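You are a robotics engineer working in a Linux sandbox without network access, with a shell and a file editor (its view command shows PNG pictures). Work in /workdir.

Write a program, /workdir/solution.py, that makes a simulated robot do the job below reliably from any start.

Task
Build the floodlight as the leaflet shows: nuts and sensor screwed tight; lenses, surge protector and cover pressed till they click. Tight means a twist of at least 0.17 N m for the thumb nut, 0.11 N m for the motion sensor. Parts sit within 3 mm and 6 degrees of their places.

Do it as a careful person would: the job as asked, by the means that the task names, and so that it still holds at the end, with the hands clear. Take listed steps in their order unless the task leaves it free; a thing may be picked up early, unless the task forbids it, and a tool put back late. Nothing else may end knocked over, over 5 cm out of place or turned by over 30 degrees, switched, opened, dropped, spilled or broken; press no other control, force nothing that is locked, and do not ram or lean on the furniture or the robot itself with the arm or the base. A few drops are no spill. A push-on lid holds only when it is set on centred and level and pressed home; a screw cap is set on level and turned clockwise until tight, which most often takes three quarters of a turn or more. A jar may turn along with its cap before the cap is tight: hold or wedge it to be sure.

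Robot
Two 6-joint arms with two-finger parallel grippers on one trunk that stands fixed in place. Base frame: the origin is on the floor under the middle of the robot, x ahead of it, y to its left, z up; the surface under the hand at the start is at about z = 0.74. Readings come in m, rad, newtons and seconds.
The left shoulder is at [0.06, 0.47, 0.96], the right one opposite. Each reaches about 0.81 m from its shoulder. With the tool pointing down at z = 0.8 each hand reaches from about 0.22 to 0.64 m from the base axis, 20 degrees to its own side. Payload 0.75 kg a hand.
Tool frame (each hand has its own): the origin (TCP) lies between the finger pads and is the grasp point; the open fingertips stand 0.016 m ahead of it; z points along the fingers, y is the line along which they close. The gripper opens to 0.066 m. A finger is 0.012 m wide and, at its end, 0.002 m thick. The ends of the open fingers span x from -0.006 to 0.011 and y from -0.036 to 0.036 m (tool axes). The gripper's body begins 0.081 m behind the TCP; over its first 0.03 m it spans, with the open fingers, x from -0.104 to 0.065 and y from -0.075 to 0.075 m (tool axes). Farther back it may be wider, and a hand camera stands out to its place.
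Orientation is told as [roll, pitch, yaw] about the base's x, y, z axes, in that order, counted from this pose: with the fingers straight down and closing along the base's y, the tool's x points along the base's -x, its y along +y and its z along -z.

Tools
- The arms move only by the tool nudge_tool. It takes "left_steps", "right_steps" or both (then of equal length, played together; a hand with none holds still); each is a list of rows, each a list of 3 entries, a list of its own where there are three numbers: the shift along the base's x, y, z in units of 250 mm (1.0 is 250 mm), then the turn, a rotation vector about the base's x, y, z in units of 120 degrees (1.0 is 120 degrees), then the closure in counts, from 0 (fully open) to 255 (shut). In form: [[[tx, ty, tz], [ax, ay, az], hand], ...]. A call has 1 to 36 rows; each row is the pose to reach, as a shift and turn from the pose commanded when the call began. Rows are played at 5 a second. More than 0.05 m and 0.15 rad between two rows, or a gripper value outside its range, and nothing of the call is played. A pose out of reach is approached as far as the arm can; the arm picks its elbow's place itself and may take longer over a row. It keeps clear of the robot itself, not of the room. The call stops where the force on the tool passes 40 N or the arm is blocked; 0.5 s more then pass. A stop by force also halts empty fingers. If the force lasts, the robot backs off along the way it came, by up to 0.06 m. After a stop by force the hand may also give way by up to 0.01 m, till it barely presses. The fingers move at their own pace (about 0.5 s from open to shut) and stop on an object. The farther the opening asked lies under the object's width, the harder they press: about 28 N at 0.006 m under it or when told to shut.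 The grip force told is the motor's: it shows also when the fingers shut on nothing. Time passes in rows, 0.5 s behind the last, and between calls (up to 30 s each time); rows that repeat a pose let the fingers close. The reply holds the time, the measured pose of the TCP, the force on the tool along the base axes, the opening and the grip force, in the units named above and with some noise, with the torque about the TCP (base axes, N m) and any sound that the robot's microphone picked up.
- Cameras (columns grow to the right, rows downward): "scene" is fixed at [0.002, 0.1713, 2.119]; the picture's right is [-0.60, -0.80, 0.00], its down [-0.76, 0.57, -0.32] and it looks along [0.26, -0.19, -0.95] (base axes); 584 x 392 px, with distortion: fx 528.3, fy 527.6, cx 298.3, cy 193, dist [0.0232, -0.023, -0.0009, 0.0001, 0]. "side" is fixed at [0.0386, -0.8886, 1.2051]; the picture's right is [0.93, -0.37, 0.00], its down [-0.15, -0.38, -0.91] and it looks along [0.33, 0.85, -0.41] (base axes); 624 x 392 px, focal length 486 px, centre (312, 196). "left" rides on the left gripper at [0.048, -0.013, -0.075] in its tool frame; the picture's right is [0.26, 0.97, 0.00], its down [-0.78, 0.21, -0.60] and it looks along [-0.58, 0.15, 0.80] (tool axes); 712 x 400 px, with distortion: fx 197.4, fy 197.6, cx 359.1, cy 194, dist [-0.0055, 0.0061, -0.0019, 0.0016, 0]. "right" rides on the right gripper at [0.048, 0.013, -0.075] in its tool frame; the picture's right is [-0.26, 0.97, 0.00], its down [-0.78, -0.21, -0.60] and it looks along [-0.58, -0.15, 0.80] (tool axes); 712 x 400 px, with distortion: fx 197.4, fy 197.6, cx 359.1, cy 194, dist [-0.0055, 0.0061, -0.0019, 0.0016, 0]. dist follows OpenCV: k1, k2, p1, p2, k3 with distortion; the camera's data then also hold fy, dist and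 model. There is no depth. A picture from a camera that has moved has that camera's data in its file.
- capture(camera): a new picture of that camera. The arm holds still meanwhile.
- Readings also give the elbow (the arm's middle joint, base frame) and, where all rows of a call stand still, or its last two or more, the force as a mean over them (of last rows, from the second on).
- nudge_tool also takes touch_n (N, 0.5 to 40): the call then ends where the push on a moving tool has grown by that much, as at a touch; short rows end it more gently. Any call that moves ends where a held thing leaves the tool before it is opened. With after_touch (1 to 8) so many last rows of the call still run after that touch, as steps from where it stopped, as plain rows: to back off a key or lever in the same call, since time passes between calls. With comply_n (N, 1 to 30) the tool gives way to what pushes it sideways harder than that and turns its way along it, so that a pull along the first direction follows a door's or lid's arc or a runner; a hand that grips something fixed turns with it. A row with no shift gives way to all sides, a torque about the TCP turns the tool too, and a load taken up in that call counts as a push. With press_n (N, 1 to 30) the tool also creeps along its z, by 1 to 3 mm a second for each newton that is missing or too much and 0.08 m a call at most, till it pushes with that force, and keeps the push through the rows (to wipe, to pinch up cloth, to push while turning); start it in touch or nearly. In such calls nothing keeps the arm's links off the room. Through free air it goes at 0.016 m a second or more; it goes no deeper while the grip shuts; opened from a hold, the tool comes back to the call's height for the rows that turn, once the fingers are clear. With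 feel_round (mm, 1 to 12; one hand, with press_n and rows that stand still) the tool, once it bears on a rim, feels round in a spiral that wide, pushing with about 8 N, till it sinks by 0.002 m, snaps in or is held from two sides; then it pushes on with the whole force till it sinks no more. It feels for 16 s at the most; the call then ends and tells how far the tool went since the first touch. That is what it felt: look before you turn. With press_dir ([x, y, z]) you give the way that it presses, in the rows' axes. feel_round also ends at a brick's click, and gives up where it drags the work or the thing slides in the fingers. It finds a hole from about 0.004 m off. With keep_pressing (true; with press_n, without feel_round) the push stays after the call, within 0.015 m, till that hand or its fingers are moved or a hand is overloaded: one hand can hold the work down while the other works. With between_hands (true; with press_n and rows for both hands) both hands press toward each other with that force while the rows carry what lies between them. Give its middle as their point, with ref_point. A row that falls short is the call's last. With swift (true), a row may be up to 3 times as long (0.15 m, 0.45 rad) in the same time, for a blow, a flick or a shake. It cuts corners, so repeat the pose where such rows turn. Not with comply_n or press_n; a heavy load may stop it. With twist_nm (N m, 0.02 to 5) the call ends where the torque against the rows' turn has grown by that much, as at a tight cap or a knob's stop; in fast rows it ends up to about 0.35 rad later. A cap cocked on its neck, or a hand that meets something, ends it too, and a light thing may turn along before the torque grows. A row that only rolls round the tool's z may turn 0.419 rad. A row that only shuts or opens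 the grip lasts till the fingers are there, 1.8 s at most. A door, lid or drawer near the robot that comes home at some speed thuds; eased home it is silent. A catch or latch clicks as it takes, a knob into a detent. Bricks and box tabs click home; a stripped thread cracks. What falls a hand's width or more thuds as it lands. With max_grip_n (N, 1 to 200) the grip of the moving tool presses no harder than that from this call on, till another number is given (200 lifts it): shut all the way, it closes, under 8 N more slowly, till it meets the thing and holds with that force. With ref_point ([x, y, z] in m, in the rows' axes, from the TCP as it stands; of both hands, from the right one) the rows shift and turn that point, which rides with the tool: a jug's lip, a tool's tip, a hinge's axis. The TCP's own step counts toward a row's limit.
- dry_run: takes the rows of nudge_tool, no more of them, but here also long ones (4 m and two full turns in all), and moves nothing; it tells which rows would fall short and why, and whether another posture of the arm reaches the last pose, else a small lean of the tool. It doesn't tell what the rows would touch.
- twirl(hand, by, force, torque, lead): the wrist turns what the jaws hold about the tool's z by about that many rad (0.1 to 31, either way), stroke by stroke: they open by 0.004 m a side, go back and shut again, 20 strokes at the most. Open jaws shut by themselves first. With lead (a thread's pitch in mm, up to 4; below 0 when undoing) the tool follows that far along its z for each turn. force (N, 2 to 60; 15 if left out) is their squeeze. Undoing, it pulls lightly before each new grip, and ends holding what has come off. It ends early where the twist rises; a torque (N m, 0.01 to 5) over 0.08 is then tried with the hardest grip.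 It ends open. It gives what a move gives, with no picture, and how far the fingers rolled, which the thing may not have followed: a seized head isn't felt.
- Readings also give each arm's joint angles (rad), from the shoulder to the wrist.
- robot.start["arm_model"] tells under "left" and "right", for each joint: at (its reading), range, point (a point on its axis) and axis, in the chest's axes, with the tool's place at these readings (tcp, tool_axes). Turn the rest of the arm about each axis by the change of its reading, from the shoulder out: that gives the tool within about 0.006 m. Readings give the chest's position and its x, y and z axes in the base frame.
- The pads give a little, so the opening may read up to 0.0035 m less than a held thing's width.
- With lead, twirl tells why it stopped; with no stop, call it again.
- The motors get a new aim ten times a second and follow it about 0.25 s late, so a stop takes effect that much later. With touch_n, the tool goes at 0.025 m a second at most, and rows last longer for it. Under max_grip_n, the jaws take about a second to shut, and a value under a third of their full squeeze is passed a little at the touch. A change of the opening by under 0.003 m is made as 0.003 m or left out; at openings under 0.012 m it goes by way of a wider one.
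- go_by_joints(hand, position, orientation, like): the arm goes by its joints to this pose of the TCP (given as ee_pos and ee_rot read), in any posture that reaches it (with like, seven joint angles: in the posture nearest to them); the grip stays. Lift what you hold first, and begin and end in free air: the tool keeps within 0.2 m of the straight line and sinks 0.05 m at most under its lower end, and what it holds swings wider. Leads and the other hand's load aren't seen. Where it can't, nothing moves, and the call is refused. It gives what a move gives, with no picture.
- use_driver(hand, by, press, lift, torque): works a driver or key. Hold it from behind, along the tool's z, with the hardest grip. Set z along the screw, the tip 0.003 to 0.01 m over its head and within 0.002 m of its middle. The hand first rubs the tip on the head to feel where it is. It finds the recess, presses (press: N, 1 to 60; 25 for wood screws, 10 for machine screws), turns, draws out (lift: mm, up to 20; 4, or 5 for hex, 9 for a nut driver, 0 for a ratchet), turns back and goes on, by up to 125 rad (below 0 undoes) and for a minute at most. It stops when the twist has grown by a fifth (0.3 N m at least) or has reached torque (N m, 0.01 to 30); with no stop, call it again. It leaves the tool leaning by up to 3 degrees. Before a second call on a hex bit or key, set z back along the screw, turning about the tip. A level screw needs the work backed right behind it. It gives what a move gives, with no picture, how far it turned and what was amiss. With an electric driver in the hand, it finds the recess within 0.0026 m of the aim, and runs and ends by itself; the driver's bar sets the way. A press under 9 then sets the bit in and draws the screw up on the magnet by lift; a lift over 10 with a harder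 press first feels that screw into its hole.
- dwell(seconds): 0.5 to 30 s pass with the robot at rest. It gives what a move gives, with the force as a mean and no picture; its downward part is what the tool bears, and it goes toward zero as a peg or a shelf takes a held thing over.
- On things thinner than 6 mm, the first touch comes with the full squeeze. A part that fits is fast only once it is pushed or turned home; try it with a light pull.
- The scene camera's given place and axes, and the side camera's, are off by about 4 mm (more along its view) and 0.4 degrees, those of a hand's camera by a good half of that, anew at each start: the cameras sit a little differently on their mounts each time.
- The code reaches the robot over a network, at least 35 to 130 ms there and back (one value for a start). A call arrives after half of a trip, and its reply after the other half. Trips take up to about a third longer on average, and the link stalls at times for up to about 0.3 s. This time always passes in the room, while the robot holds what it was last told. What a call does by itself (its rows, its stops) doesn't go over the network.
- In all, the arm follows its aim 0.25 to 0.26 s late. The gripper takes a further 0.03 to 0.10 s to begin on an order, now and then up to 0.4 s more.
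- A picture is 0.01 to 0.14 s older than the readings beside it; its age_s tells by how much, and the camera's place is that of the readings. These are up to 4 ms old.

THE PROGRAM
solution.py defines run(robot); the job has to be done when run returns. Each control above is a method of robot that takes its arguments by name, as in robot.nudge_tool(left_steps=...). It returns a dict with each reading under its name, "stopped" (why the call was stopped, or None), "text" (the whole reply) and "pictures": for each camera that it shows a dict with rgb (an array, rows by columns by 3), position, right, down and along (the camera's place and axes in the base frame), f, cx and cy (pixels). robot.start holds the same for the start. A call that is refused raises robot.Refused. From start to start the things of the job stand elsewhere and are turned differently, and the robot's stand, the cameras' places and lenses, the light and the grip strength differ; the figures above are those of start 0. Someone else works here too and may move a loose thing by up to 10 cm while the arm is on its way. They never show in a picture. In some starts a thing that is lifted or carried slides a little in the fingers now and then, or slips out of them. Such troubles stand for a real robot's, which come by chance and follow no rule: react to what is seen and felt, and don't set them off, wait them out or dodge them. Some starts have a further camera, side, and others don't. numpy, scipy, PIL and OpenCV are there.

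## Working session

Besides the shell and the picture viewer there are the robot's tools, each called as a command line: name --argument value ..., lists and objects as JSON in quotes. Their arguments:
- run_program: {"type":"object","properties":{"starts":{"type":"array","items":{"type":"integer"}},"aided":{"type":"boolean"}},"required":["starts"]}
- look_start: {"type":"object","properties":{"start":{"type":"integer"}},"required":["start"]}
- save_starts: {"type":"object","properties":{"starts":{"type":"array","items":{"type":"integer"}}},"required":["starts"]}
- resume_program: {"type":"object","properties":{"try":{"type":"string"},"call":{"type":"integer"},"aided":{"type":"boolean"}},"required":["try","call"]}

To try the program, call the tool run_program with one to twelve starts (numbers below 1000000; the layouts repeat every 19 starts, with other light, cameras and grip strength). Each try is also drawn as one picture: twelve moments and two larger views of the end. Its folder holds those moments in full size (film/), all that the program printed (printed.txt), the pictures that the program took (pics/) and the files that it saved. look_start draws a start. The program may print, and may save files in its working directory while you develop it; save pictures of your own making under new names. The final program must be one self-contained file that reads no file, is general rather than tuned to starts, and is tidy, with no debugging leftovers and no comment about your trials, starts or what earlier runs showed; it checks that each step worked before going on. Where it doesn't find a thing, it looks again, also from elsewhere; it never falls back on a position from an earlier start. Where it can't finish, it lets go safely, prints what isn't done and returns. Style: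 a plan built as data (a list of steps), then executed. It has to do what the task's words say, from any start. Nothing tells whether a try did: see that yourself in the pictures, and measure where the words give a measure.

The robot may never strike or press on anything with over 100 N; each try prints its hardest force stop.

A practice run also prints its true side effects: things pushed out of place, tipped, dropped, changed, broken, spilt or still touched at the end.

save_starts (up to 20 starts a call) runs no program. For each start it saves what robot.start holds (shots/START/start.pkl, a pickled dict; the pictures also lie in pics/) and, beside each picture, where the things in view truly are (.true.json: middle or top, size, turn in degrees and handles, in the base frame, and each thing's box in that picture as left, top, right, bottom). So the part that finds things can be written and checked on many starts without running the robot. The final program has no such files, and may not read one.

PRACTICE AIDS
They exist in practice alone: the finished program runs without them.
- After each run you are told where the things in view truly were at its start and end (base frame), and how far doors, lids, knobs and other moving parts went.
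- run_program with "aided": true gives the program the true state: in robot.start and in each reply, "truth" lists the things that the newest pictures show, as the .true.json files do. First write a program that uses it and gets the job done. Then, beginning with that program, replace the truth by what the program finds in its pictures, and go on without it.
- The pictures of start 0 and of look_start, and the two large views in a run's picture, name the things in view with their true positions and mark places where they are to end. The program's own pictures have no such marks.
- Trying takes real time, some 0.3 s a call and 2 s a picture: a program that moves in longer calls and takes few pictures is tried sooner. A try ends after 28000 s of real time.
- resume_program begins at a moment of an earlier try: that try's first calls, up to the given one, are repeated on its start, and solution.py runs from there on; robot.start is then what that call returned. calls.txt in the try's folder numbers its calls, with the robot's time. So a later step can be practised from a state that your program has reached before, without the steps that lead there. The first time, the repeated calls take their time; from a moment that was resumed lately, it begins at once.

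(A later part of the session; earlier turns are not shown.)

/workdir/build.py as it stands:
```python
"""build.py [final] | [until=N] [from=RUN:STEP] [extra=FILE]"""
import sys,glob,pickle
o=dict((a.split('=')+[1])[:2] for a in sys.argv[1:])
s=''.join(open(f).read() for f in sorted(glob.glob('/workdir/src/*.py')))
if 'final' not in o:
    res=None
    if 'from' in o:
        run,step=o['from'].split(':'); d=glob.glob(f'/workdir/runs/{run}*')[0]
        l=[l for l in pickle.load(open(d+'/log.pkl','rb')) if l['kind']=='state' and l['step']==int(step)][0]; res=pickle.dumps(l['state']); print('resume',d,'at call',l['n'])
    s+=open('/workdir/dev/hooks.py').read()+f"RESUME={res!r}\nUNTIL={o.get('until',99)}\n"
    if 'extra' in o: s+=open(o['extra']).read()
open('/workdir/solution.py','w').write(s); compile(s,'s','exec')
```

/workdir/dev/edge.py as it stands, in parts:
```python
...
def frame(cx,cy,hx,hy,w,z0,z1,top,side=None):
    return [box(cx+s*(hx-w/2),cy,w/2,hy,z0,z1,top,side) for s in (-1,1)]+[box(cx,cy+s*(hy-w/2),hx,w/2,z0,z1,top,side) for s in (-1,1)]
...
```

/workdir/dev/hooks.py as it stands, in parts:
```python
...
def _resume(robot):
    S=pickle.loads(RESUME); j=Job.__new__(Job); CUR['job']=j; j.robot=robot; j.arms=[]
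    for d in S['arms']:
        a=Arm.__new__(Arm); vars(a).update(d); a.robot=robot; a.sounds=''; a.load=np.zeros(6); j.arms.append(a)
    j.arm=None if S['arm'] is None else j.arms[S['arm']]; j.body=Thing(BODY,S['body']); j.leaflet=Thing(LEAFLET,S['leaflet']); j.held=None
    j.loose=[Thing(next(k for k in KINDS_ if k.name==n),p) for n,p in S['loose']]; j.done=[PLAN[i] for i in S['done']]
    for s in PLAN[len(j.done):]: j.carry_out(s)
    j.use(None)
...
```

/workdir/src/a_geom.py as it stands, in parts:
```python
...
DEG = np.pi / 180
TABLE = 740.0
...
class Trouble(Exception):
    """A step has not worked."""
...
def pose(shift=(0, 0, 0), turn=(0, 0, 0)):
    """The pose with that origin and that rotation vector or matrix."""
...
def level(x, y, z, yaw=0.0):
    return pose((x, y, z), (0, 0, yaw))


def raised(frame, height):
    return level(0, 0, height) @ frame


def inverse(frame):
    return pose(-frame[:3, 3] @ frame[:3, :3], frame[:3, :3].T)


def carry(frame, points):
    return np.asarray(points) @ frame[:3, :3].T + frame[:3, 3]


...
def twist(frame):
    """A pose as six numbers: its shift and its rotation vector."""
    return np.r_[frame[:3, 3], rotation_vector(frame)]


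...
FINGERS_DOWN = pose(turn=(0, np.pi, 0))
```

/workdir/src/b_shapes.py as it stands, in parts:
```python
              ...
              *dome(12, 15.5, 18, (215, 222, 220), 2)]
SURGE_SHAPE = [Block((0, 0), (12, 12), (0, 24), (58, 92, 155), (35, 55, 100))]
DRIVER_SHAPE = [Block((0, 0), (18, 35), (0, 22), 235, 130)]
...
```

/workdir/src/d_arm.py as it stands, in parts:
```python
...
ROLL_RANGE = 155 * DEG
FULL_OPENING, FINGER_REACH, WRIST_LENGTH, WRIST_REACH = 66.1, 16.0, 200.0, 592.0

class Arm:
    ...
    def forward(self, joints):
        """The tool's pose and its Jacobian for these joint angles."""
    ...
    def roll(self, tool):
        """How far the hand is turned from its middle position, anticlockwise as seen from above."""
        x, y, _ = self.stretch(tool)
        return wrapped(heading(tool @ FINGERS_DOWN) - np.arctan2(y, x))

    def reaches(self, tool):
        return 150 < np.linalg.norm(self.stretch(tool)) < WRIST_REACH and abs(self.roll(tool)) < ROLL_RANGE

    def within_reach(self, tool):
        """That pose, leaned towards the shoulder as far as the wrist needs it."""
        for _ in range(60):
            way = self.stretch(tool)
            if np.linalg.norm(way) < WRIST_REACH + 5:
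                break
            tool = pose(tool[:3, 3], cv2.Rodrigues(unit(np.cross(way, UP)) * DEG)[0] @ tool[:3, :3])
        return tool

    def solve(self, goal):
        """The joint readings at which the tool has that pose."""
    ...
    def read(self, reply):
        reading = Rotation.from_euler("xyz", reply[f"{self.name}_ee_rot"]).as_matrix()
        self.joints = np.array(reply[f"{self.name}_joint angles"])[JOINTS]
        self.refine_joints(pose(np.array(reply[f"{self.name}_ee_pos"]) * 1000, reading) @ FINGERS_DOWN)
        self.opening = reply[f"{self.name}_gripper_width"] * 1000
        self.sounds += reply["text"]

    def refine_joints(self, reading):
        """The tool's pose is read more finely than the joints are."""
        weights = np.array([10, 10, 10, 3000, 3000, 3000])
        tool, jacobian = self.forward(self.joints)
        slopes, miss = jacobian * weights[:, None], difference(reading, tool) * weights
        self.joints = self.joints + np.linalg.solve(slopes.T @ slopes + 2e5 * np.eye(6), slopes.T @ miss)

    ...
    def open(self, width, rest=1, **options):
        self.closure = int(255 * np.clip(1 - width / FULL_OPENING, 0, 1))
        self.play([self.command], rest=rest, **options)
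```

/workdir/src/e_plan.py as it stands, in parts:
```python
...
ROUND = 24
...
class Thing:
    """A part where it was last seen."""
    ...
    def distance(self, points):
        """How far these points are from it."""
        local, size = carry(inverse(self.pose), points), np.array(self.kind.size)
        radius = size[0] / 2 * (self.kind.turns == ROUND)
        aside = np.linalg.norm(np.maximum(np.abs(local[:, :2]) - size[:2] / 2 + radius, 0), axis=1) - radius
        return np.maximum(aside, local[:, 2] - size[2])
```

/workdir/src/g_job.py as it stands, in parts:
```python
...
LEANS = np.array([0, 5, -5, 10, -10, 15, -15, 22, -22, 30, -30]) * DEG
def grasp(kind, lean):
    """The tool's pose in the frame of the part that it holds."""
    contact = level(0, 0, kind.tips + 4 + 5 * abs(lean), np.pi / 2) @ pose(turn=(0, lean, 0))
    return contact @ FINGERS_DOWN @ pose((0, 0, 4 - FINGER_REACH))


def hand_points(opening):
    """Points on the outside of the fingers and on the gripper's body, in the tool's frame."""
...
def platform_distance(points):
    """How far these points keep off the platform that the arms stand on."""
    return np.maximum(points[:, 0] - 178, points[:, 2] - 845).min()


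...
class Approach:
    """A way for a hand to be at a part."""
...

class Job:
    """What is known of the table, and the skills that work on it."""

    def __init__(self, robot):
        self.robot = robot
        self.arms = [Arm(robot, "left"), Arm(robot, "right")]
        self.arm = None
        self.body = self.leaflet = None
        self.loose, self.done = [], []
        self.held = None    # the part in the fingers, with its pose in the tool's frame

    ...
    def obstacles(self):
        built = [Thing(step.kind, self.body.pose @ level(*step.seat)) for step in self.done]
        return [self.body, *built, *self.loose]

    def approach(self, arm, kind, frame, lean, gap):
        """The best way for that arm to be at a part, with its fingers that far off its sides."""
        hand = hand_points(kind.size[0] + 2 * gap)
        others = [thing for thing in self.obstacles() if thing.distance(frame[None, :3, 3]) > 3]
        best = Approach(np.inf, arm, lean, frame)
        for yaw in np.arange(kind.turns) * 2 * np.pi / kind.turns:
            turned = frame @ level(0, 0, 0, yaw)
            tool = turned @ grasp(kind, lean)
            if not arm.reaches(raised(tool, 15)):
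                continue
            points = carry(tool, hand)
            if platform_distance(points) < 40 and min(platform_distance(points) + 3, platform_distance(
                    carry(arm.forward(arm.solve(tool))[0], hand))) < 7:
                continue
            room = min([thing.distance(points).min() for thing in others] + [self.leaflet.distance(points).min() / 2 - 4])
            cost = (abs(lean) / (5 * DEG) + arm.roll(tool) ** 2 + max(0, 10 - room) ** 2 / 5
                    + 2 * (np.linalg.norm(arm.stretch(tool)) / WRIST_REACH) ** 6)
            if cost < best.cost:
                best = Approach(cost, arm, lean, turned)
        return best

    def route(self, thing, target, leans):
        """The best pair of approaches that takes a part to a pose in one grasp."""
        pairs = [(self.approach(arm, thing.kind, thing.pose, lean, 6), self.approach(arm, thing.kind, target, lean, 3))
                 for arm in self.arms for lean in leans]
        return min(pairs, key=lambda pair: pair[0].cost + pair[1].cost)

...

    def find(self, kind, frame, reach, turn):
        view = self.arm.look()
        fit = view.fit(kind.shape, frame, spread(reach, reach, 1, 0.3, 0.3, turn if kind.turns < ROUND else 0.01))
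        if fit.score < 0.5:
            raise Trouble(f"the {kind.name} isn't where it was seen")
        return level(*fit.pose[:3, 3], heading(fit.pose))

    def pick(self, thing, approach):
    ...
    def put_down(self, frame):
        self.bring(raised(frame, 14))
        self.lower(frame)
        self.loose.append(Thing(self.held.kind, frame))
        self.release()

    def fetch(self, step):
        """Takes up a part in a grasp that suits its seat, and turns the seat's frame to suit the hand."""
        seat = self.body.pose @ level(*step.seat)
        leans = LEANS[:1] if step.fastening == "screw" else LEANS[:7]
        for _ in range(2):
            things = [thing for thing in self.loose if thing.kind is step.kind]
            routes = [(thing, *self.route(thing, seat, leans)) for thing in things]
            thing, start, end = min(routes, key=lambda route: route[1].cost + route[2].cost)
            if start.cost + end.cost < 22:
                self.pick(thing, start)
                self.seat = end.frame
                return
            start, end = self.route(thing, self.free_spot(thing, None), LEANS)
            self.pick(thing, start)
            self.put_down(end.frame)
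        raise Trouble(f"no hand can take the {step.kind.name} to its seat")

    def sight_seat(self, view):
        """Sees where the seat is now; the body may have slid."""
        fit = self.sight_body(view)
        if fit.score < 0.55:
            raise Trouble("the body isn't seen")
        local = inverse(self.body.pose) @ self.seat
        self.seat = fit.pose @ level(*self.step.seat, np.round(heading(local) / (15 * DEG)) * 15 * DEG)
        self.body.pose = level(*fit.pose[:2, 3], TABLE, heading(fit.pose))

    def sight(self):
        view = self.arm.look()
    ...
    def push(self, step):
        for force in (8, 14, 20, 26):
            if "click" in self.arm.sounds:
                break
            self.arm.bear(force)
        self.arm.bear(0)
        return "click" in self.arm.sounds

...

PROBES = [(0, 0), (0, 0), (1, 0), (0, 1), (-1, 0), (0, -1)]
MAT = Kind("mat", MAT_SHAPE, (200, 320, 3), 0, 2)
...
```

```bash
cd /workdir; ./lg 018 4 6 'zzz' | cut -c1-200 | head -100; ./lg 018 8 10 'zzz' | cut -c1-200 | grep -v '^ *File\|^ *[~^]\|^ [a-z]' | tail -22
```

```text
 193 405.6 STEP 4 lens
 193 405.6 PICK lens [382. -370. 740.] right lean 0.00 yaw 24.00 cost 0.07
 194 412.0 mv r [380. -372. 821.] miss [0.7 -0.3 0.4 -0.1 -0.1 0.2] e [0 4 3 -3 0 -2]
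 195 412.0 fit LENS_SHAPE 0.89 [-0.07 1.87 -0.12 0.03 -0.01 0. ]
 195 412.0 found [383.68 -369.18 739.88] true [-1.7 -0.8 0.1 0. 159. ]
 196 413.7 mv r [383. -370. 783.] miss [-0.3 -0.7 0.5 0.1 0.1 0.3] e [-4 3 6 3 3 -10]
 197 413.7 fit LENS_SHAPE 0.97 [0.16 -0.09 -0.64 0.04 -0.01 -0. ]
 197 413.7 found [383.66 -369.36 739.36] true [-1.7 -0.6 0.6 0. 159. ]
 198 415.1 mv r [385. -369. 768.] miss [0.9 -0.1 0.7 0.1 0. 0.3] e [-2 4 1 4 3 -10]
 199 416.0 st [0.7 -0.3 -0.2 -0.3] e [-2 5 1 1 1 -2] F [-3 -1 3]
 200 417.4 open (0,) 22.70 27.80
 201 421.0 mv r [381. -74. 825.] miss [-4.1 -3.3 -5.2 -0.6 0.3 0. ] e [3 4 25 -2 -9 3]
 202 421.0 fit body 0.74 [-1.25 0.33 -0.65 0.02 -0.49 0.25]
 202 421.0 fit LENS_SHAPE 0.81 [-0.34 0.7 -0.52 0.01 -0.03 -0. ]
 202 421.0 held [-0.19 0.34 24.52] part [-40.25 -62.99 60.16 -0.62 0.14 -0.2 ] true [0.5 -0.2 0.8 0. -135. ]
 203 422.9 mv r [383. -71. 816.] miss [-0.4 -0.2 -0.8 -0.2 0.1 0.1] e [-1 7 3 -2 2 1]
 204 422.9 fit body 0.71 [-0.6 -0.25 -0.37 0.03 -0.19 0.08]
 204 422.9 fit LENS_SHAPE 0.70 [-0.09 -0.03 0.01 0.02 -0. -0. ]
 204 422.9 held [-0.16 0.43 24.51] part [-37.28 -59.98 51.02 -0.26 -0.57 -0.03] true [0. 0.1 1. 1. -134. ]
 205 424.5 st [-0.6 -0.6 -2.1 -0. ] e [0 7 6 -2 -1 2] F [0 0 4] z 44.3 true [0.5 0.7 0.7 0. -134. ]
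 206 425.3 st [-0.4 -0.4 -2.9 -0. ] e [0 19 8 -2 -3 2] F [4 3 -1] z 43.6 true [0.2 0.5 0.4 1. -134. ]
 207 426.4 st [-1.2 -1.5 -2.4 -0. ] e [-1 35 10 -1 0 1] F [4 5 -6] z 44.1 true [0.1 0.6 0.9 0. -134. ]
 208 427.4 st [0.3 0.5 -2.1 -0. ] e [-1 19 7 1 -1 1] F [4 6 -1] z 44.4 true [0.5 0.7 0.6 1. -134. ]
 209 428.2 st [0.4 0.5 -2.2 -0. ] e [-1 18 9 -1 -5 3] F [4 5 0] z 44.3 true [0.5 0.6 0.7 1. -134. ]
 210 429.1 st [0.3 0.5 -2.2 -0. ] e [0 18 9 -1 -7 3] F [4 6 0] z 44.3 true [0.6 0.7 0.7 1. -134. ]
 211 429.9 st [-0.9 -0.8 -2.4 -0. ] e [0 18 10 0 -3 3] F [-7 -8 0] z 44.0 true [0.8 0.9 1. 0. -134. ]
 212 430.9 st 1 [-0.4 0.1 -1. 0.4] e [0 5 8 1 -5 -4] F [-2 -4 4] z 40.5 true [0.2 0. 0.5 1. -134. ]
 213 431.8 st 1 [0.2 -0.6 1.2 0.3] e [-2 1 8 1 0 -4] F [-4 -4 8] z 36.7 true [0.7 0.7 0.3 0. -134. ]
 214 432.6 st 1 [0.2 -0.5 1.2 0.3] e [-2 1 8 1 1 -4] F [-2 -3 8] z 36.7 true [0.7 0.6 0.3 0. -134. ]
 215 433.4 st 4 [0.3 -0.4 1.1 0.3] e [-2 -5 4 1 1 -4] F [-7 -8 11] z 36.6 true [0.6 0.5 0.4 0. -134. ]
 216 434.5 st 8 [0. 0.1 -0.1 -0. ] e [-1 -11 0 -1 -2 -2] F [-2 -1 14] z 36.5 true [0.5 0.4 0.5 1. -134. ]
 217 435.7 TEXT nudge_tool None ['heard: snap']
 217 435.7 st 14 [-0.1 0.4 -1.1 0. ] e [-1 -19 -10 1 -2 -3] F [5 6 19] z 35.4 true [0.7 0. 0.6 0. -134. ]
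 218 437.0 st 20 [0.1 -0. -0.2 -0. ] e [-1 -33 -17 1 0 -3] F [-4 -6 23] z 35.2 true [0.6 0. 0.8 0. -134. ]
 219 438.2 st 26 [0.3 -0.3 -0.8 -0. ] e [-2 -45 -22 -1 -3 -2] F [2 2 30] z 34.4 true [0.2 0.3 1.6 0. -134. ]
 220 440.0 st 0 [-0.1 -0.1 0.5 -0. ] e [-2 17 9 -1 -2 -2] F [0 -1 0] z 34.9 true [0.3 0.4 1.1 0. -134. ]
 221 441.5 open (31,) 30.50 0.00
 222 442.9 mv r [384. -71. 830.] miss [0.3 0.6 -2. 0. -0.1 0.1] e [1 36 14 -1 -4 0]
 223 444.3 open (0,) 0.00 22.20
 224 445.8 mv r [383. -70. 818.] miss [0.3 -0.6 -0.2 0.2 -0. -0.1] e [-4 2 10 3 -6 -2]
 225 446.6 st [0.2 -0.4 0.8 -0.1] e [-3 3 10 -1 -6 1] F [2 1 4]
 226 447.7 st 3 [-0.5 -1.4 0.5 -0.1] e [-3 -3 9 -3 -2 3] F [-6 -10 8]
 227 448.7 st 8 [-0. 0. -0.1 0.1] e [-3 -10 2 -1 -2 -1] F [-1 -1 12]
 228 449.9 st 14 [0. 0.1 -0.2 -0.1] e [-3 -21 -5 -1 -2 1] F [0 -2 19]
 229 451.2 st 20 [0. 0. -0.1 -0. ] e [-3 -34 -12 -2 -2 2] F [-2 -3 25]
 230 452.5 st 26 [0.2 0.1 -0.2 0.1] e [-2 -44 -21 -5 0 2] F [0 1 34]
 231 454.3 st 0 [-0.2 -0.5 1.1 0. ] e [-3 15 12 -1 1 -1] F [-2 -3 1]
 232 455.2 mv r [383. -69. 831.] miss [0.3 -0.4 -3. 0.1 -0. 0.1] e [-1 35 22 1 -10 -3]
 233 455.2 fit body 0.74 [0.24 -0.1 -0.81 -0.11 -0.47 0.01]
 233 455.2 fit LENS_SHAPE 0.88 [0.19 -0.24 0.6 0.4 0.04 0. ]
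 233 455.2 DONE lens true [0.5 0.2 0. 0. -134. ]
 233 455.2 STEP 5 lens
 233 455.2 PICK lens [431. -465. 740.] right lean 0.00 yaw 8.00 cost 0.11
 234 461.7 mv r [431. -466. 822.] miss [2.6 -0.4 0.8 -0. -0.3 -0. ] e [-1 6 -2 -1 -1 0]
 235 461.7 fit LENS_SHAPE 0.95 [-0.27 2.56 -0.03 0.03 -0.01 0. ]
 235 461.7 found [433.5 -464.38 739.97] true [-2.5 -0.6 0. 0. -112. ]
 236 463.3 mv r [436. -465. 783.] miss [2.2 -0.2 0.5 0. 0.3 -0. ] e [-2 10 3 0 12 -1]
 237 463.3 fit LENS_SHAPE 0.95 [0.02 0.03 -0.24 0.04 -0.02 0. ]
 237 463.3 found [433.53 -464.39 739.76] true [-2.5 -0.6 0.2 0. -112. ]
 238 464.7 mv r [435. -464. 768.] miss [1.5 0.1 0.7 -0. -0. -0. ] e [0 5 -2 -1 4 1]
 239 465.6 st [1.3 -0. -0.7 -0. ] e [0 6 0 -1 -4 1] F [3 0 4]
 240 466.4 st [-1. 0.1 -1.7 -0. ] e [1 17 1 -2 -2 4] F [4 0 -1]
 241 467.2 st [-0.7 0.1 -1.7 -0. ] e [1 15 2 -1 -1 3] F [6 0 0]
 242 468.7 open (0,) 22.40 27.80
 243 472.5 mv r [382. -44. 826.] miss [-1.4 -2. -3.2 -0.4 0.3 0.1] e [0 7 11 1 0 -2]
 244 472.5 fit body 0.68 [-0.48 0.06 -0.58 0.12 -0.07 0.06]
 244 472.5 fit LENS_SHAPE 0.65 [-0.32 0.35 -0.56 0.01 -0.03 0. ]
 244 472.5 held [-0.82 0.32 23.79] part [-38.24 -31.92 61.65 -0.49 0.17 0.03] true [0.4 0.1 1.3 1. -31. ]
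 245 474.5 mv r [383. -42. 816.] miss [0. -0.2 0.3 -0.1 0.1 0. ] e [1 6 1 0 5 -1]
 246 474.5 fit body 0.74 [-0.26 0. -0.11 0.05 0.23 0.02]
 246 474.5 fit LENS_SHAPE 0.70 [-0.08 -0.04 0. 0.01 -0.01 -0. ]
 246 474.5 held [-0.78 0.4 23.79] part [-36.82 -30.19 52.23 -0.13 -0.11 0.02] true [0.2 0.4 0.8 0. -31. ]
 247 476.0 st [-0.1 -0.2 -0.9 0. ] e [1 4 5 0 -1 -1] F [2 3 4] z 46.1 true [0.3 0.4 0.9 0. -31. ]
 248 476.9 st 1 [-0.5 -1.1 -1.2 0. ] e [0 4 5 0 0 -2] F [1 2 5] z 40.9 true [0.7 0.3 1.1 0. -31. ]
 249 477.7 st 1 [-0.3 -0.7 0.6 0. ] e [0 2 4 0 1 -2] F [-4 -6 6] z 36.6 true [0.5 0.9 0.4 0. -31. ]
 250 478.5 st 1 [-0.3 -0.6 0.6 0. ] e [0 2 4 0 1 -2] F [-5 -6 7] z 36.6 true [0.5 0.8 0.4 0. -31. ]
 251 479.4 st 4 [-0.1 -0.5 0.4 0. ] e [1 -4 1 -1 0 -1] F [0 -1 10] z 36.4 true [0.3 0.7 0.6 0. -31. ]
 252 480.4 st 8 [0.1 0.1 -0.1 -0. ] e [1 -11 -5 -1 -1 -1] F [-1 -1 14] z 36.3 true [0.3 0.6 0.7 0. -31. ]
 253 481.6 TEXT nudge_tool None ['heard: snap']
 253 481.6 st 14 [0.6 0.3 -1. -0. ] e [0 -21 -13 0 -3 -2] F [-3 -3 19] z 35.3 true [0.7 0.3 0.7 0. -31. ]
 254 482.9 st 20 [0. 0. -0.1 0. ] e [0 -35 -20 0 -1 -2] F [3 3 28] z 35.2 true [0.7 0.3 0.8 0. -31. ]
 255 484.1 st 26 [-0.1 0. -0.4 0. ] e [0 -47 -27 0 -2 -2] F [-2 -2 31] z 34.8 true [0.8 0.3 1.2 0. -31. ]
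 256 486.2 st 0 [-0. -0.2 0.5 0. ] e [0 18 3 -2 1 -1] F [-1 -3 -1] z 35.3 true [0.8 0.5 0.7 0. -31. ]
 257 487.4 open (31,) 31.40 0.10
 258 488.8 mv r [383. -43. 828.] miss [-0.6 -0.8 -4. -0.1 -0. 0. ] e [1 35 25 -1 -10 1]
 259 490.4 open (0,) 0.00 19.60
 260 491.6 mv r [382. -40. 818.] miss [-0.5 -1.1 -1.1 -0.1 0.1 -0.1] e [-2 4 21 0 -2 1]
 261 492.4 st [-0.1 -0. 0.1 -0.1] e [-1 8 16 -1 3 4] F [-8 -12 3]
 262 493.5 st 3 [0. 0.3 0.3 0.1] e [-1 -1 11 -3 4 3] F [-2 -4 8]
 263 494.8 st 8 [0.1 -0. -0.2 0. ] e [-1 -11 5 -2 4 2] F [-1 0 13]
 264 496.2 st 14 [0.1 0.1 -0.1 -0. ] e [-1 -23 -4 -3 5 3] F [1 0 20]
 265 497.4 st 20 [-0.1 -0. -0.1 -0.1] e [-1 -38 -5 -1 -1 3] F [-3 -2 26]
 266 498.7 st 26 [0. -0. -0.1 0. ] e [-1 -47 -12 -1 -4 2] F [-2 -3 30]
 267 500.7 st 0 [0.1 0.2 1. 0. ] e [0 21 11 -3 5 4] F [-4 -7 -2]
 268 501.5 mv r [383. -38. 834.] miss [0.5 1. -1. 0.1 -0.2 0. ] e [1 35 15 -2 -5 1]
 269 501.5 fit body 0.67 [0.19 0.32 -0.3 0.08 -0.14 -0.03]
 269 501.5 fit LENS_SHAPE 0.86 [0.15 -0.06 0.63 1.11 -0.37 0. ]
 269 501.5 DONE lens true [1.2 -0.2 0. 0. -31. ]
 371 637.2 st 4 [0.2 0.5 0. -0.3] e [2 -8 13 -3 -13 3] F [9 17 11] z 35.9 true [1.6 0. 1.1 0. -1. ]
 372 638.2 st 8 [-0. 0.1 -0.1 0. ] e [2 -9 -1 -1 -10 3] F [10 17 13] z 35.8 true [1.7 -0. 1.2 1. -1. ]
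 373 639.4 TEXT nudge_tool None ['heard: snap']
 373 639.4 st 14 [0.4 0.2 -0.8 0. ] e [1 -27 -7 0 -14 2] F [10 16 19] z 35.0 true [1.3 -0.2 1. 0. -1. ]
 374 640.6 st 20 [-0. -0. -0.2 0. ] e [2 -38 -21 0 -12 2] F [3 4 24] z 34.8 true [1.3 -0.2 1.2 0. -1. ]
 375 641.9 st 26 [-0.2 -0.2 -1.3 0.2] e [1 -51 -31 2 -11 -1] F [0 1 29] z 33.5 true [1.6 0.1 2.5 0. -1. ]
 376 644.1 st 0 [0.1 -0.1 0.2 0. ] e [2 20 4 -2 4 -1] F [13 20 4] z 33.7 true [1.4 0.3 2.3 0. -1. ]
 377 645.5 open (31,) 31.40 0.00
 378 647.0 mv r [382. 48. 831.] miss [0.4 0.6 -1.5 0.2 -0.2 0.1] e [-1 36 20 -1 -8 -2]
 379 648.4 open (0,) 0.00 19.50
 380 649.8 mv r [381. 48. 816.] miss [-0.1 -0.9 -2.6 -0.4 0.2 -0.1] e [-2 13 -3 0 6 1]
 381 650.7 st [-0.2 -1.2 1. 0.1] e [-2 21 0 -2 8 -1] F [-8 -11 0]
 382 651.7 st [0.1 0.2 -1.5 0.1] e [-2 21 6 -1 -2 -3] F [9 15 1]
 383 653.0 st 3 [-0.3 -0.7 0.4 -0.1] e [-2 -5 7 -2 -3 0] F [-4 -8 10]
 384 654.2 st 8 [0. 0.1 -0.1 -0. ] e [-2 -12 -2 -2 -6 0] F [-9 -16 13]
 385 655.4 st 14 [0. -0. -0.2 0. ] e [-2 -20 -23 -1 2 -1] F [-9 -16 19]
 386 656.7 st 20 [-0. -0. -0.1 -0. ] e [-2 -41 -30 0 4 0] F [-11 -21 26]
 387 657.9 TEXT nudge_tool stopped in row 3 (right hand): the force on the tool passed its limit at 40 N (the readings are from after the stop); the commanded pose is now the measured one ['stops so f
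 387 657.9 TROUBLE the right arm has stopped: stopped in row 3 (right hand): the force on the tool passed its limit at 40 N (the readings are from after the stop); the commanded pose is now the measur
 387 657.9 Traceback (most recent call last):
<run_path>.Trouble: the right arm has stopped: stopped in row 3 (right hand): the force on the tool passed its limit at 40 N (the readings are from after the stop); the commanded pose is now the measu
```

```bash
cd /workdir
python3 - <<'E'
p='src/g_job.py'; s=open(p).read()
s=s.replace('"click" in self.arm.sounds','self.arm.heard_click()').replace("for force in (8, 14, 20, 26):","for force in (12, 18, 24):")
open(p,'w').write(s)
p='src/d_arm.py'; s=open(p).read()
s=s.replace('''    def refine_joints(''','''    def heard_click(self):
        return "snap" in self.sounds or "click" in self.sounds

    def refine_joints(''')
open(p,'w').write(s)
p='build.py'; s=open(p).read()
s=s.replace("l=[l for l in pickle.load(open(d+'/log.pkl','rb')) if","L=pickle.load(open(d+'/log.pkl','rb')); off=int(open(d+'/calls.txt').read().strip().split('\\n')[-1].split()[0])-max(l.get('n',0) for l in L)\n        l=[l for l in L if").replace("'at call',l['n']","'at call',l['n']+off")
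open(p,'w').write(s)
E
python3 build.py from=018:8 until=12
```

```text
resume /workdir/runs/018_start0 at call 432
```

resume_program --try "018_start0" --call 432 --aided true

```text
start 0: the program ran to its end; ended at 687 s after 60 calls; force stops 0; side effects: none; picture: runs/019_start0/film.png
truly, at the start (base frame, m): diode board middle [0.392, 0.252, 0.757], turned 0.0 degrees; lens plate middle [0.392, 0.328, 0.759], turned 0.0 degrees; lamp driver middle [0.348, -0.447, 0.751], turned 45.0 degrees; thumb nut middle [0.241, 0.001, 0.746], turned -111.0 degrees; thumb nut middle [0.553, 0.067, 0.746], turned -136.0 degrees; frosted lens middle [0.288, 0.159, 0.749], turned 27.0 degrees; frosted lens middle [0.382, -0.37, 0.749], turned 159.0 degrees; frosted lens middle [0.253, -0.408, 0.749], turned 67.0 degrees; frosted lens middle [0.257, -0.066, 0.749], turned 4.0 degrees; frosted lens middle [0.431, -0.465, 0.749], turned -112.0 degrees; surge protector middle [0.591, -0.383, 0.752], turned -111.0 degrees; gear cover middle [0.347, -0.283, 0.755], turned 158.0 degrees; motion sensor middle [0.638, -0.2, 0.755], turned 79.0 degrees; floodlight body middle [0.422, -0.001, 0.766], turned -90.0 degrees; leaflet middle [0.712, 0.074, 0.873], turned -91.0 degrees
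truly, at the end (base frame, m): diode board middle [0.383, -0.012, 0.774], turned -90.0 degrees; lens plate middle [0.383, -0.011, 0.779], turned -90.0 degrees; lamp driver middle [0.348, -0.447, 0.751], turned 45.0 degrees; thumb nut middle [0.382, 0.077, 0.788], turned -5.0 degrees; thumb nut middle [0.384, -0.099, 0.788], turned -20.0 degrees; frosted lens middle [0.383, -0.011, 0.785], turned 2.0 degrees; frosted lens middle [0.384, -0.071, 0.785], turned -134.0 degrees; frosted lens middle [0.383, 0.049, 0.785], turned 1.0 degrees; frosted lens middle [0.383, 0.019, 0.785], turned 60.0 degrees; frosted lens middle [0.384, -0.041, 0.785], turned -31.0 degrees; surge protector middle [0.458, -0.004, 0.775], turned 1.0 degrees; gear cover middle [0.347, -0.283, 0.755], turned 158.0 degrees; motion sensor middle [0.638, -0.2, 0.755], turned 79.0 degrees; open polybag middle [0.413, 0.96, 0.779]
eight - 3],
    ~~~~~~~~~^^^^^^^^^^^^^^^^^^^^^^^^^^^^^^^^^^^^^^^^^^^^^^^^^^^^^^^^^^^^^^^^^^^^^^^^^^^^^^^^^^^^^^^^^^^^^^^
              goal, rest=1)
              ^^^^^^^^^^^^^
  File "solution.py", line 1057, in g
    r=f(self,*a,**k)
  File "solution.py", line 584, in move
    before, self.aim = self.aim, self.solve(self.within_reach(goal))
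                                 ~~~~~~~~~~^^^^^^^^^^^^^^^^^^^^^^^^^
  File "solution.py", line 490, in solve
    raise Trouble(f"the {self.name} arm doesn't reach {goal[:3, 3].round()}")
<run_path>.Trouble: the left arm doesn't reach [ 354. -441.  840.]

calls 60 clock 687.0
```

```bash
cd /workdir; ./lg 019 9 99 'zzz' | cut -c1-200 | grep -v '^ *File\|^ *[~^]\|^ [a-z]' | head -150
```

```text
 21 636.1 STEP 9 surge protector
 21 636.1 PICK surge protector [591. -383. 740.] right lean -10.00 yaw -21.00 cost 3.02
 22 640.8 mv r [586. -383. 824.] miss [-0.5 -1.6 -0.3 0.1 0.2 -0. ] e [-4 5 5 4 2 -6]
 23 640.8 fit SURGE_SHAPE 1.00 [-2.01 2.51 -1.14 0.11 0.02 0.19]
 23 640.8 found [594.07 -382.02 738.86] true [-3.1 -1. 1.1 0. -111. ]
 24 642.4 mv r [592. -382. 787.] miss [-0.2 -0.5 -1.2 -0. 0.3 -0.2] e [1 9 11 1 7 2]
 25 642.4 fit SURGE_SHAPE 0.95 [-0.03 0.08 -1.13 0.14 0.01 -0.35]
 25 642.4 found [594.15 -382.03 738.87] true [-3.2 -1. 1.1 0. -111. ]
 26 644.1 mv r [592. -382. 770.] miss [-0. -0.4 -0.3 0.1 -0. 0.1] e [-2 4 6 2 -3 -4]
 27 645.0 st [-0.8 -0.6 -0.2 -0.1] e [-1 5 7 -1 -1 1] F [0 0 4]
 28 645.8 st [-0.9 -0.4 -0.3 -0.2] e [-1 18 7 -4 2 6] F [-3 -1 1]
 29 646.6 st [-0.9 -0.2 -0.3 -0.1] e [-1 18 7 -3 5 5] F [-7 -2 0]
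 30 647.5 st [-0.2 0.2 0.1 0.2] e [-1 18 5 0 9 -2] F [-5 -1 1]
 31 649.0 open (0,) 23.00 28.10
 32 653.6 mv r [453. -8. 815.] miss [-3.4 -1.5 -6.5 -0.8 0.4 0.1] e [4 9 17 -4 -3 2]
 33 653.6 fit body 0.76 [-0.27 0.73 -0.13 0.17 0.33 0.13]
 33 653.6 fit SURGE_SHAPE 0.96 [-0.18 1.14 -0.65 -0.36 0.01 -0.1 ]
 33 653.6 held [2.11 0.18 29.63] part [34.52 4.9 45.66 -1.18 0.19 -0.08] true [0.9 -2.3 1.3 1. 1. ]
 34 655.5 mv r [455. -8. 806.] miss [-1.9 -1.1 -2.8 -0.4 -0.2 0.1] e [5 0 23 -7 -11 1]
 35 655.5 fit body 0.72 [0.11 -0.09 -0.09 0.21 0.32 0.01]
 35 655.5 fit SURGE_SHAPE 0.94 [0.04 0.12 -0.24 -0.1 0.07 -0.08]
 35 655.5 held [2.03 0.14 29.89] part [36.28 5.04 36.38 -0.41 0.1 0.06] true [1.1 -2.3 2.6 0. 1. ]
 36 657.0 st [-1.9 -1. -0.9 0.1] e [5 10 15 -5 -1 1] F [-16 -18 1] z 32.8 true [1.1 -2.2 2.2 1. 1. ]
 37 657.8 st [-0.2 0.5 -0.8 0. ] e [4 19 17 -2 -6 -1] F [11 14 0] z 32.9 true [0.4 -2.8 2.1 0. 1. ]
 38 658.7 st [0.2 0.1 -0.8 -0.1] e [4 20 17 -1 -6 0] F [1 2 -2] z 32.9 true [1. -2.3 2.1 0. 1. ]
 39 659.7 st 1 [-0.2 -1.1 -0.9 -0. ] e [3 5 14 0 -2 0] F [-16 -17 4] z 27.8 true [0.5 -2.2 2.2 0. 1. ]
 40 660.5 st 1 [0.1 -0.9 5. -0.1] e [3 -5 12 -2 7 2] F [-12 -13 10] z 27.7 true [0.1 -2.4 2.3 0. 1. ]
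 41 661.4 st 1 [0.8 -0.3 5.1 -0.1] e [3 -4 9 -2 6 2] F [-14 -15 9] z 27.8 true [0.5 -2. 2.2 0. 1. ]
 42 662.3 st 4 [1. 0. 5. -0.1] e [2 -12 5 1 4 1] F [-1 0 13] z 27.7 true [0.3 -2.2 2.3 0. 1. ]
 43 663.7 mv r [454. -8. 800.] miss [-2.7 -1.1 -8.4 -1.1 0.5 0.1] e [5 52 -5 -6 10 5]
 44 663.7 fit body 0.75 [0.29 0.23 0.25 0.12 -0.08 -0.03]
 44 663.7 fit SURGE_SHAPE 0.77 [-0.19 -1.38 0.52 -1.72 -0.05 -0.02]
 44 663.7 held [3.3 0.33 29.13] part [35.07 3.67 32.57 -2.4 0.58 0.17] true [1. -1.2 1.4 1. 1. ]
 45 665.6 st [-1.3 -1.5 -6. 0.1] e [3 17 16 0 -8 -2] F [11 12 0] z 28.3 true [0.4 -1. 1.7 1. 1. ]
 46 666.9 st [-1. -2.1 -1. 0.2] e [3 42 2 -3 10 -3] F [-2 -2 -5] z 33.3 true [1.1 -1.4 1.7 0. 1. ]
 47 667.9 st [1.2 0.1 -2.5 -0.2] e [2 21 6 -4 -1 0] F [6 7 0] z 31.9 true [0.9 -1.5 1.1 1. 1. ]
 48 668.8 st [1.1 0. -2.6 -0.1] e [2 19 6 -7 -4 1] F [-1 0 0] z 31.7 true [1. -1.5 1.3 1. 1. ]
 49 669.8 st [-0.5 -1.7 -2.5 -0. ] e [3 38 6 -10 2 3] F [2 1 -5] z 31.8 true [0.6 -0.8 1.2 0. 1. ]
 50 670.8 st [-1.1 0.8 -2.1 0. ] e [3 19 6 -3 0 1] F [-3 -2 0] z 32.2 true [1.2 -1.3 1.8 1. 1. ]
 51 671.7 st [-1.1 0.8 -2.1 0. ] e [3 20 6 2 1 -1] F [-2 -2 1] z 32.2 true [1.2 -1.3 1.8 1. 1. ]
 52 672.7 st 1 [-0.4 -0.4 -2.4 0.1] e [2 6 6 1 -1 -2] F [-6 -5 6] z 26.9 true [0.5 -1. 1.1 1. 1. ]
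 53 673.7 st 1 [-0.5 0.1 -0.5 -0. ] e [2 0 13 3 -8 -2] F [2 2 5] z 22.8 true [1.5 -1.6 1.2 1. 1. ]
 54 675.1 st 12 [0.5 -0. -0.6 -0.2] e [2 -18 -9 6 -14 2] F [6 7 17] z 22.2 true [1.1 -1.5 1.8 1. 1. ]
 55 676.4 TEXT nudge_tool None ['heard: snap']
 55 676.4 st 18 [0.2 0.4 -1.2 0.1] e [2 -30 -25 9 -11 -1] F [-7 -7 20] z 21.0 true [1. -0.9 2. 1. 1. ]
 56 678.2 st 0 [-0.1 -0. 0.4 -0.1] e [3 16 6 -1 3 3] F [5 6 3] z 21.4 true [0.9 -0.9 1.6 0. 1. ]
 57 679.9 open (31,) 30.80 0.10
 58 681.5 mv r [458. -5. 827.] miss [0.6 0.3 -2.8 -0.1 0. 0.2] e [-2 44 6 -1 3 -3]
 59 681.5 fit body 0.70 [-0.44 -0.36 0.03 0.15 0.28 -0.01]
 59 681.5 fit SURGE_SHAPE 0.80 [-0.16 0.3 0.91 -0.01 -0.74 -0.15]
 59 681.5 DONE surge protector true [1.5 -0.2 0. 0. 1. ]
 59 681.5 STEP 10 lamp driver
 59 681.5 PICK lamp driver [348. -447. 740.] left lean 0.00 yaw 225.00 cost inf
 60 687.0 mv r [297. -598. 1014.] miss [-3.3 1.6 3.6 -0.3 -0.8 0.1] e [-1 -2 13 2 1 -5]
 60 687.0 TROUBLE the left arm doesn't reach [354. -441. 840.]
 60 687.0 Traceback (most recent call last):
<run_path>.Trouble: the left arm doesn't reach [354. -441. 840.]
```

```bash
cd /workdir; python3 - <<'E'
p='src/g_job.py'; s=open(p).read()
a=s.index('    def approach(self'); b=s.index('    def find(self')
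s=s[:a]+'''    def approaches(self, arm, thing, frame, gap):
        """For each lean, the best way for that arm to be at a part with its fingers that far off it."""
        kind, hand = thing.kind, hand_points(thing.kind.size[0] + 2 * gap)
        ways = [Approach(np.inf, arm, lean, frame) for lean in LEANS]
        upright = raised(level(*frame[:3, 3]) @ FINGERS_DOWN, 30)
        if np.linalg.norm(arm.stretch(upright)) > WRIST_REACH + 105:
            return ways
        upright = arm.within_reach(upright)
        as_read = arm.forward(arm.solve(upright))[0] @ inverse(upright)
        others = [other for other in self.obstacles() if other is not thing and other.distance(frame[None, :3, 3]) > 3]
        frames = [frame @ level(0, 0, 0, 2 * np.pi * n / kind.turns) for n in range(kind.turns)]
        for way in ways:
            tools = np.array(frames) @ grasp(kind, way.lean)
            points = np.array([carry(tool, hand) for tool in tools])
            room = np.min([other.distance(points) for other in others] + [self.leaflet.distance(points) / 2 - 4], (0, 2))
            rolls = np.array([arm.roll(tool) for tool in tools])
            stretch = np.linalg.norm([arm.stretch(tool) for tool in tools], axis=1)
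            costs = (abs(way.lean) / (5 * DEG) + rolls ** 2 + np.maximum(10 - room, 0) ** 2 / 5
                     + 2 * (stretch / WRIST_REACH) ** 6 + np.maximum(stretch - WRIST_REACH + 12, 0) / 3)
            costs[(stretch > WRIST_REACH + 15) | (np.abs(rolls) > ROLL_RANGE) | (platform_distance(points) < 4)
                  | (platform_distance(carry(as_read, points)) < 7)] = np.inf
            way.cost, way.frame = costs.min(), frames[costs.argmin()]
        return ways

    def ways(self, thing, frame, gap):
        return [way for arm in self.arms for way in self.approaches(arm, thing, frame, gap)]

    def free_spots(self, thing):
        """Clear places on the table between the arms, the best first."""
        kind = thing.kind
        outline = np.array(list(itertools.product((-0.5, 0, 0.5), np.linspace(-0.5, 0.5, 9), (0,)))) * kind.size
        yaws = (0,) if kind.turns == ROUND else np.arange(4) * np.pi / 2 / kind.turns
        spots = [level(x, y, TABLE, yaw) for x in range(240, 420, 12) for y in range(-156, 157, 12) for yaw in yaws]
        points = np.array([carry(spot, outline) for spot in spots])
        room = np.min([other.distance(points) for other in self.obstacles() if other is not thing]
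                      + [4 * Thing(MAT, self.body.pose).distance(points), points[..., 0] - 190], (0, 2))
        far = np.array([max(np.linalg.norm(spot[:2, 3] - arm.pivots[1, :2]) for arm in self.arms) for spot in spots])
        costs = np.maximum(far - 560, 0) + 4 * np.maximum(40 - room, 0) + np.maximum(275 - points[..., 0].mean(1), 0)
        chosen = []
        for index in np.argsort(costs + far / 10):
            spot = spots[index]
            if room[index] > 14 and len(chosen) < 10 and all(np.abs(twist(spot) - twist(other)) @ (1, 1, 0, 0, 0, 40) > 30
                                                             for other in chosen):
                chosen.append(spot)
        return chosen

'''+s[b:]
s=s.replace("return np.maximum(points[:, 0] - 178, points[:, 2] - 845).min()","return np.maximum(points[..., 0] - 178, points[..., 2] - 845).min(-1)")
s=s.replace('''class Job:
''','''def route(starts, ends):
    """The cost and the two approaches of the best grasp that takes a part from one pose to another."""
    return min(((start.cost + end.cost, start, end) for start, end in zip(starts, ends)), key=lambda way: way[0])


class Job:
''')
a=s.index('    def fetch(self'); b=s.index('    def sight_seat(self')
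s=s[:a]+'''    def fetch(self, step):
        """Takes up a part in a grasp that suits its seat, by way of the table if one grasp won't do."""
        for _ in range(3):
            thing = self.relayed or min((thing for thing in self.loose if thing.kind is step.kind), key=lambda t: t.pose[1, 3])
            starts, ends = self.ways(thing, thing.pose, 6), self.ways(thing, self.body.pose @ level(*step.seat), 3)
            for way in ends:
                way.cost += 100 * (abs(way.lean) > STEEPEST_LEAN[step.fastening])
            cost, start, end = route(starts, ends)
            last = True
            for spot in self.free_spots(thing) if cost > RELAY_COST else ():
                ways = self.ways(thing, spot, 6)
                first_leg = route(starts, ways)
                total = RELAY_COST + first_leg[0] / 2 + route(ways, ends)[0]
                if total < cost:
                    cost, start, end, last = total, *first_leg[1:], False
            if cost > 100:
                break
            self.pick(thing, start)
            self.relayed = None
            if last:
                self.seat = end.frame
                return
            self.put_down(end.frame)
            self.relayed = self.loose[-1]
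        raise Trouble(f"no hand can take the {step.kind.name} to its seat")

'''+s[b:]
s=s.replace("PROBES = ",'STEEPEST_LEAN = {"screw": 0, "press": 16 * DEG, "lay": 23 * DEG}\nRELAY_COST = 14\nPROBES = ')
s=s.replace("        self.body = self.leaflet = None\n","        self.body = self.leaflet = self.relayed = None\n")
open(p,'w').write(s)
p='src/d_arm.py'; s=open(p).read()
a=s.index('    def reaches(self'); b=s.index('    def within_reach(self')
s=s[:a]+s[b:]
s=s.replace("200.0, 592.0","200.0, 600.0").replace("< WRIST_REACH + 5","< WRIST_REACH").replace("for _ in range(60):\n            way","for _ in range(120):\n            way").replace("UP)) * DEG)","UP)) * DEG / 2)")
open(p,'w').write(s)
p='src/e_plan.py'; s=open(p).read()
s=s.replace("local[:, :2]) - size[:2] / 2 + radius, 0), axis=1)","local[..., :2]) - size[:2] / 2 + radius, 0), axis=-1)").replace("local[:, 2] - size[2]","local[..., 2] - size[2]").replace("4.8,","3.6,")
open(p,'w').write(s)
p='dev/hooks.py'; s=open(p).read()
s=s.replace("j.held=None","j.held=j.relayed=None")
open(p,'w').write(s)
p='src/b_shapes.py'; s=open(p).read()
s=s.replace("(12, 12), (0, 24)","(11.75, 11.75), (0, 24)")
open(p,'w').write(s)
E
python3 build.py from=019:10 until=13
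```

```text
resume /workdir/runs/019_start0 at call 491
```

resume_program --try "019_start0" --call 491 --aided true

```text
start 0: the program ran to its end; ended at 755 s after 59 calls; force stops 0; side effects: none; picture: runs/020_start0/film.png
truly, at the start (base frame, m): diode board middle [0.392, 0.252, 0.757], turned 0.0 degrees; lens plate middle [0.392, 0.328, 0.759], turned 0.0 degrees; lamp driver middle [0.348, -0.447, 0.751], turned 45.0 degrees; thumb nut middle [0.241, 0.001, 0.746], turned -111.0 degrees; thumb nut middle [0.553, 0.067, 0.746], turned -136.0 degrees; frosted lens middle [0.288, 0.159, 0.749], turned 27.0 degrees; frosted lens middle [0.382, -0.37, 0.749], turned 159.0 degrees; frosted lens middle [0.253, -0.408, 0.749], turned 67.0 degrees; frosted lens middle [0.257, -0.066, 0.749], turned 4.0 degrees; frosted lens middle [0.431, -0.465, 0.749], turned -112.0 degrees; surge protector middle [0.591, -0.383, 0.752], turned -111.0 degrees; gear cover middle [0.347, -0.283, 0.755], turned 158.0 degrees; motion sensor middle [0.638, -0.2, 0.755], turned 79.0 degrees; floodlight body middle [0.422, -0.001, 0.766], turned -90.0 degrees; leaflet middle [0.712, 0.074, 0.873], turned -91.0 degrees
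truly, at the end (base frame, m): diode board middle [0.383, -0.012, 0.774], turned -90.0 degrees; lens plate middle [0.383, -0.011, 0.779], turned -90.0 degrees; lamp driver middle [0.457, 0.058, 0.774], turned 90.0 degrees; thumb nut middle [0.382, 0.077, 0.788], turned -5.0 degrees; thumb nut middle [0.383, -0.099, 0.788], turned -20.0 degrees; frosted lens middle [0.383, -0.011, 0.785], turned 2.0 degrees; frosted lens middle [0.384, -0.071, 0.785], turned -134.0 degrees; frosted lens middle [0.383, 0.049, 0.785], turned 1.0 degrees; frosted lens middle [0.383, 0.019, 0.785], turned 60.0 degrees; frosted lens middle [0.384, -0.041, 0.785], turned -31.0 degrees; surge protector middle [0.458, -0.004, 0.775], turned 1.0 degrees; gear cover middle [0.458, 0.038, 0.778], turned -90.0 degrees; motion sensor middle [0.638, -0.2, 0.755], turned 79.0 degrees; floodlight body middle [0.42, -0.002, 0.766], turned -90.0 degrees; leaflet middle [0.712, 0.074, 0.873], turned -91.0 degrees; open polybag middle [0.413, 0.96, 0.779]
e if RESUME else _run)(Spy(robot))
         ~~~~~~~~~~~~~~~~~~~~~~~~~~~~~^^^^^^^^^^^^
  File "solution.py", line 1125, in _resume
    for s in PLAN[len(j.done):]: j.carry_out(s)
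                                 ~~~~~~~~~~~^^^
  File "solution.py", line 1080, in g
    r=f(self,*a,**k)
  File "solution.py", line 1027, in carry_out
    self.inspect(step)
    ~~~~~~~~~~~~^^^^^^
  File "solution.py", line 1017, in inspect
    self.sight_seat(view)
    ~~~~~~~~~~~~~~~^^^^^^
  File "solution.py", line 924, in sight_seat
    raise Trouble("the body isn't seen")
<run_path>.Trouble: the body isn't seen

calls 59 clock 754.8
```

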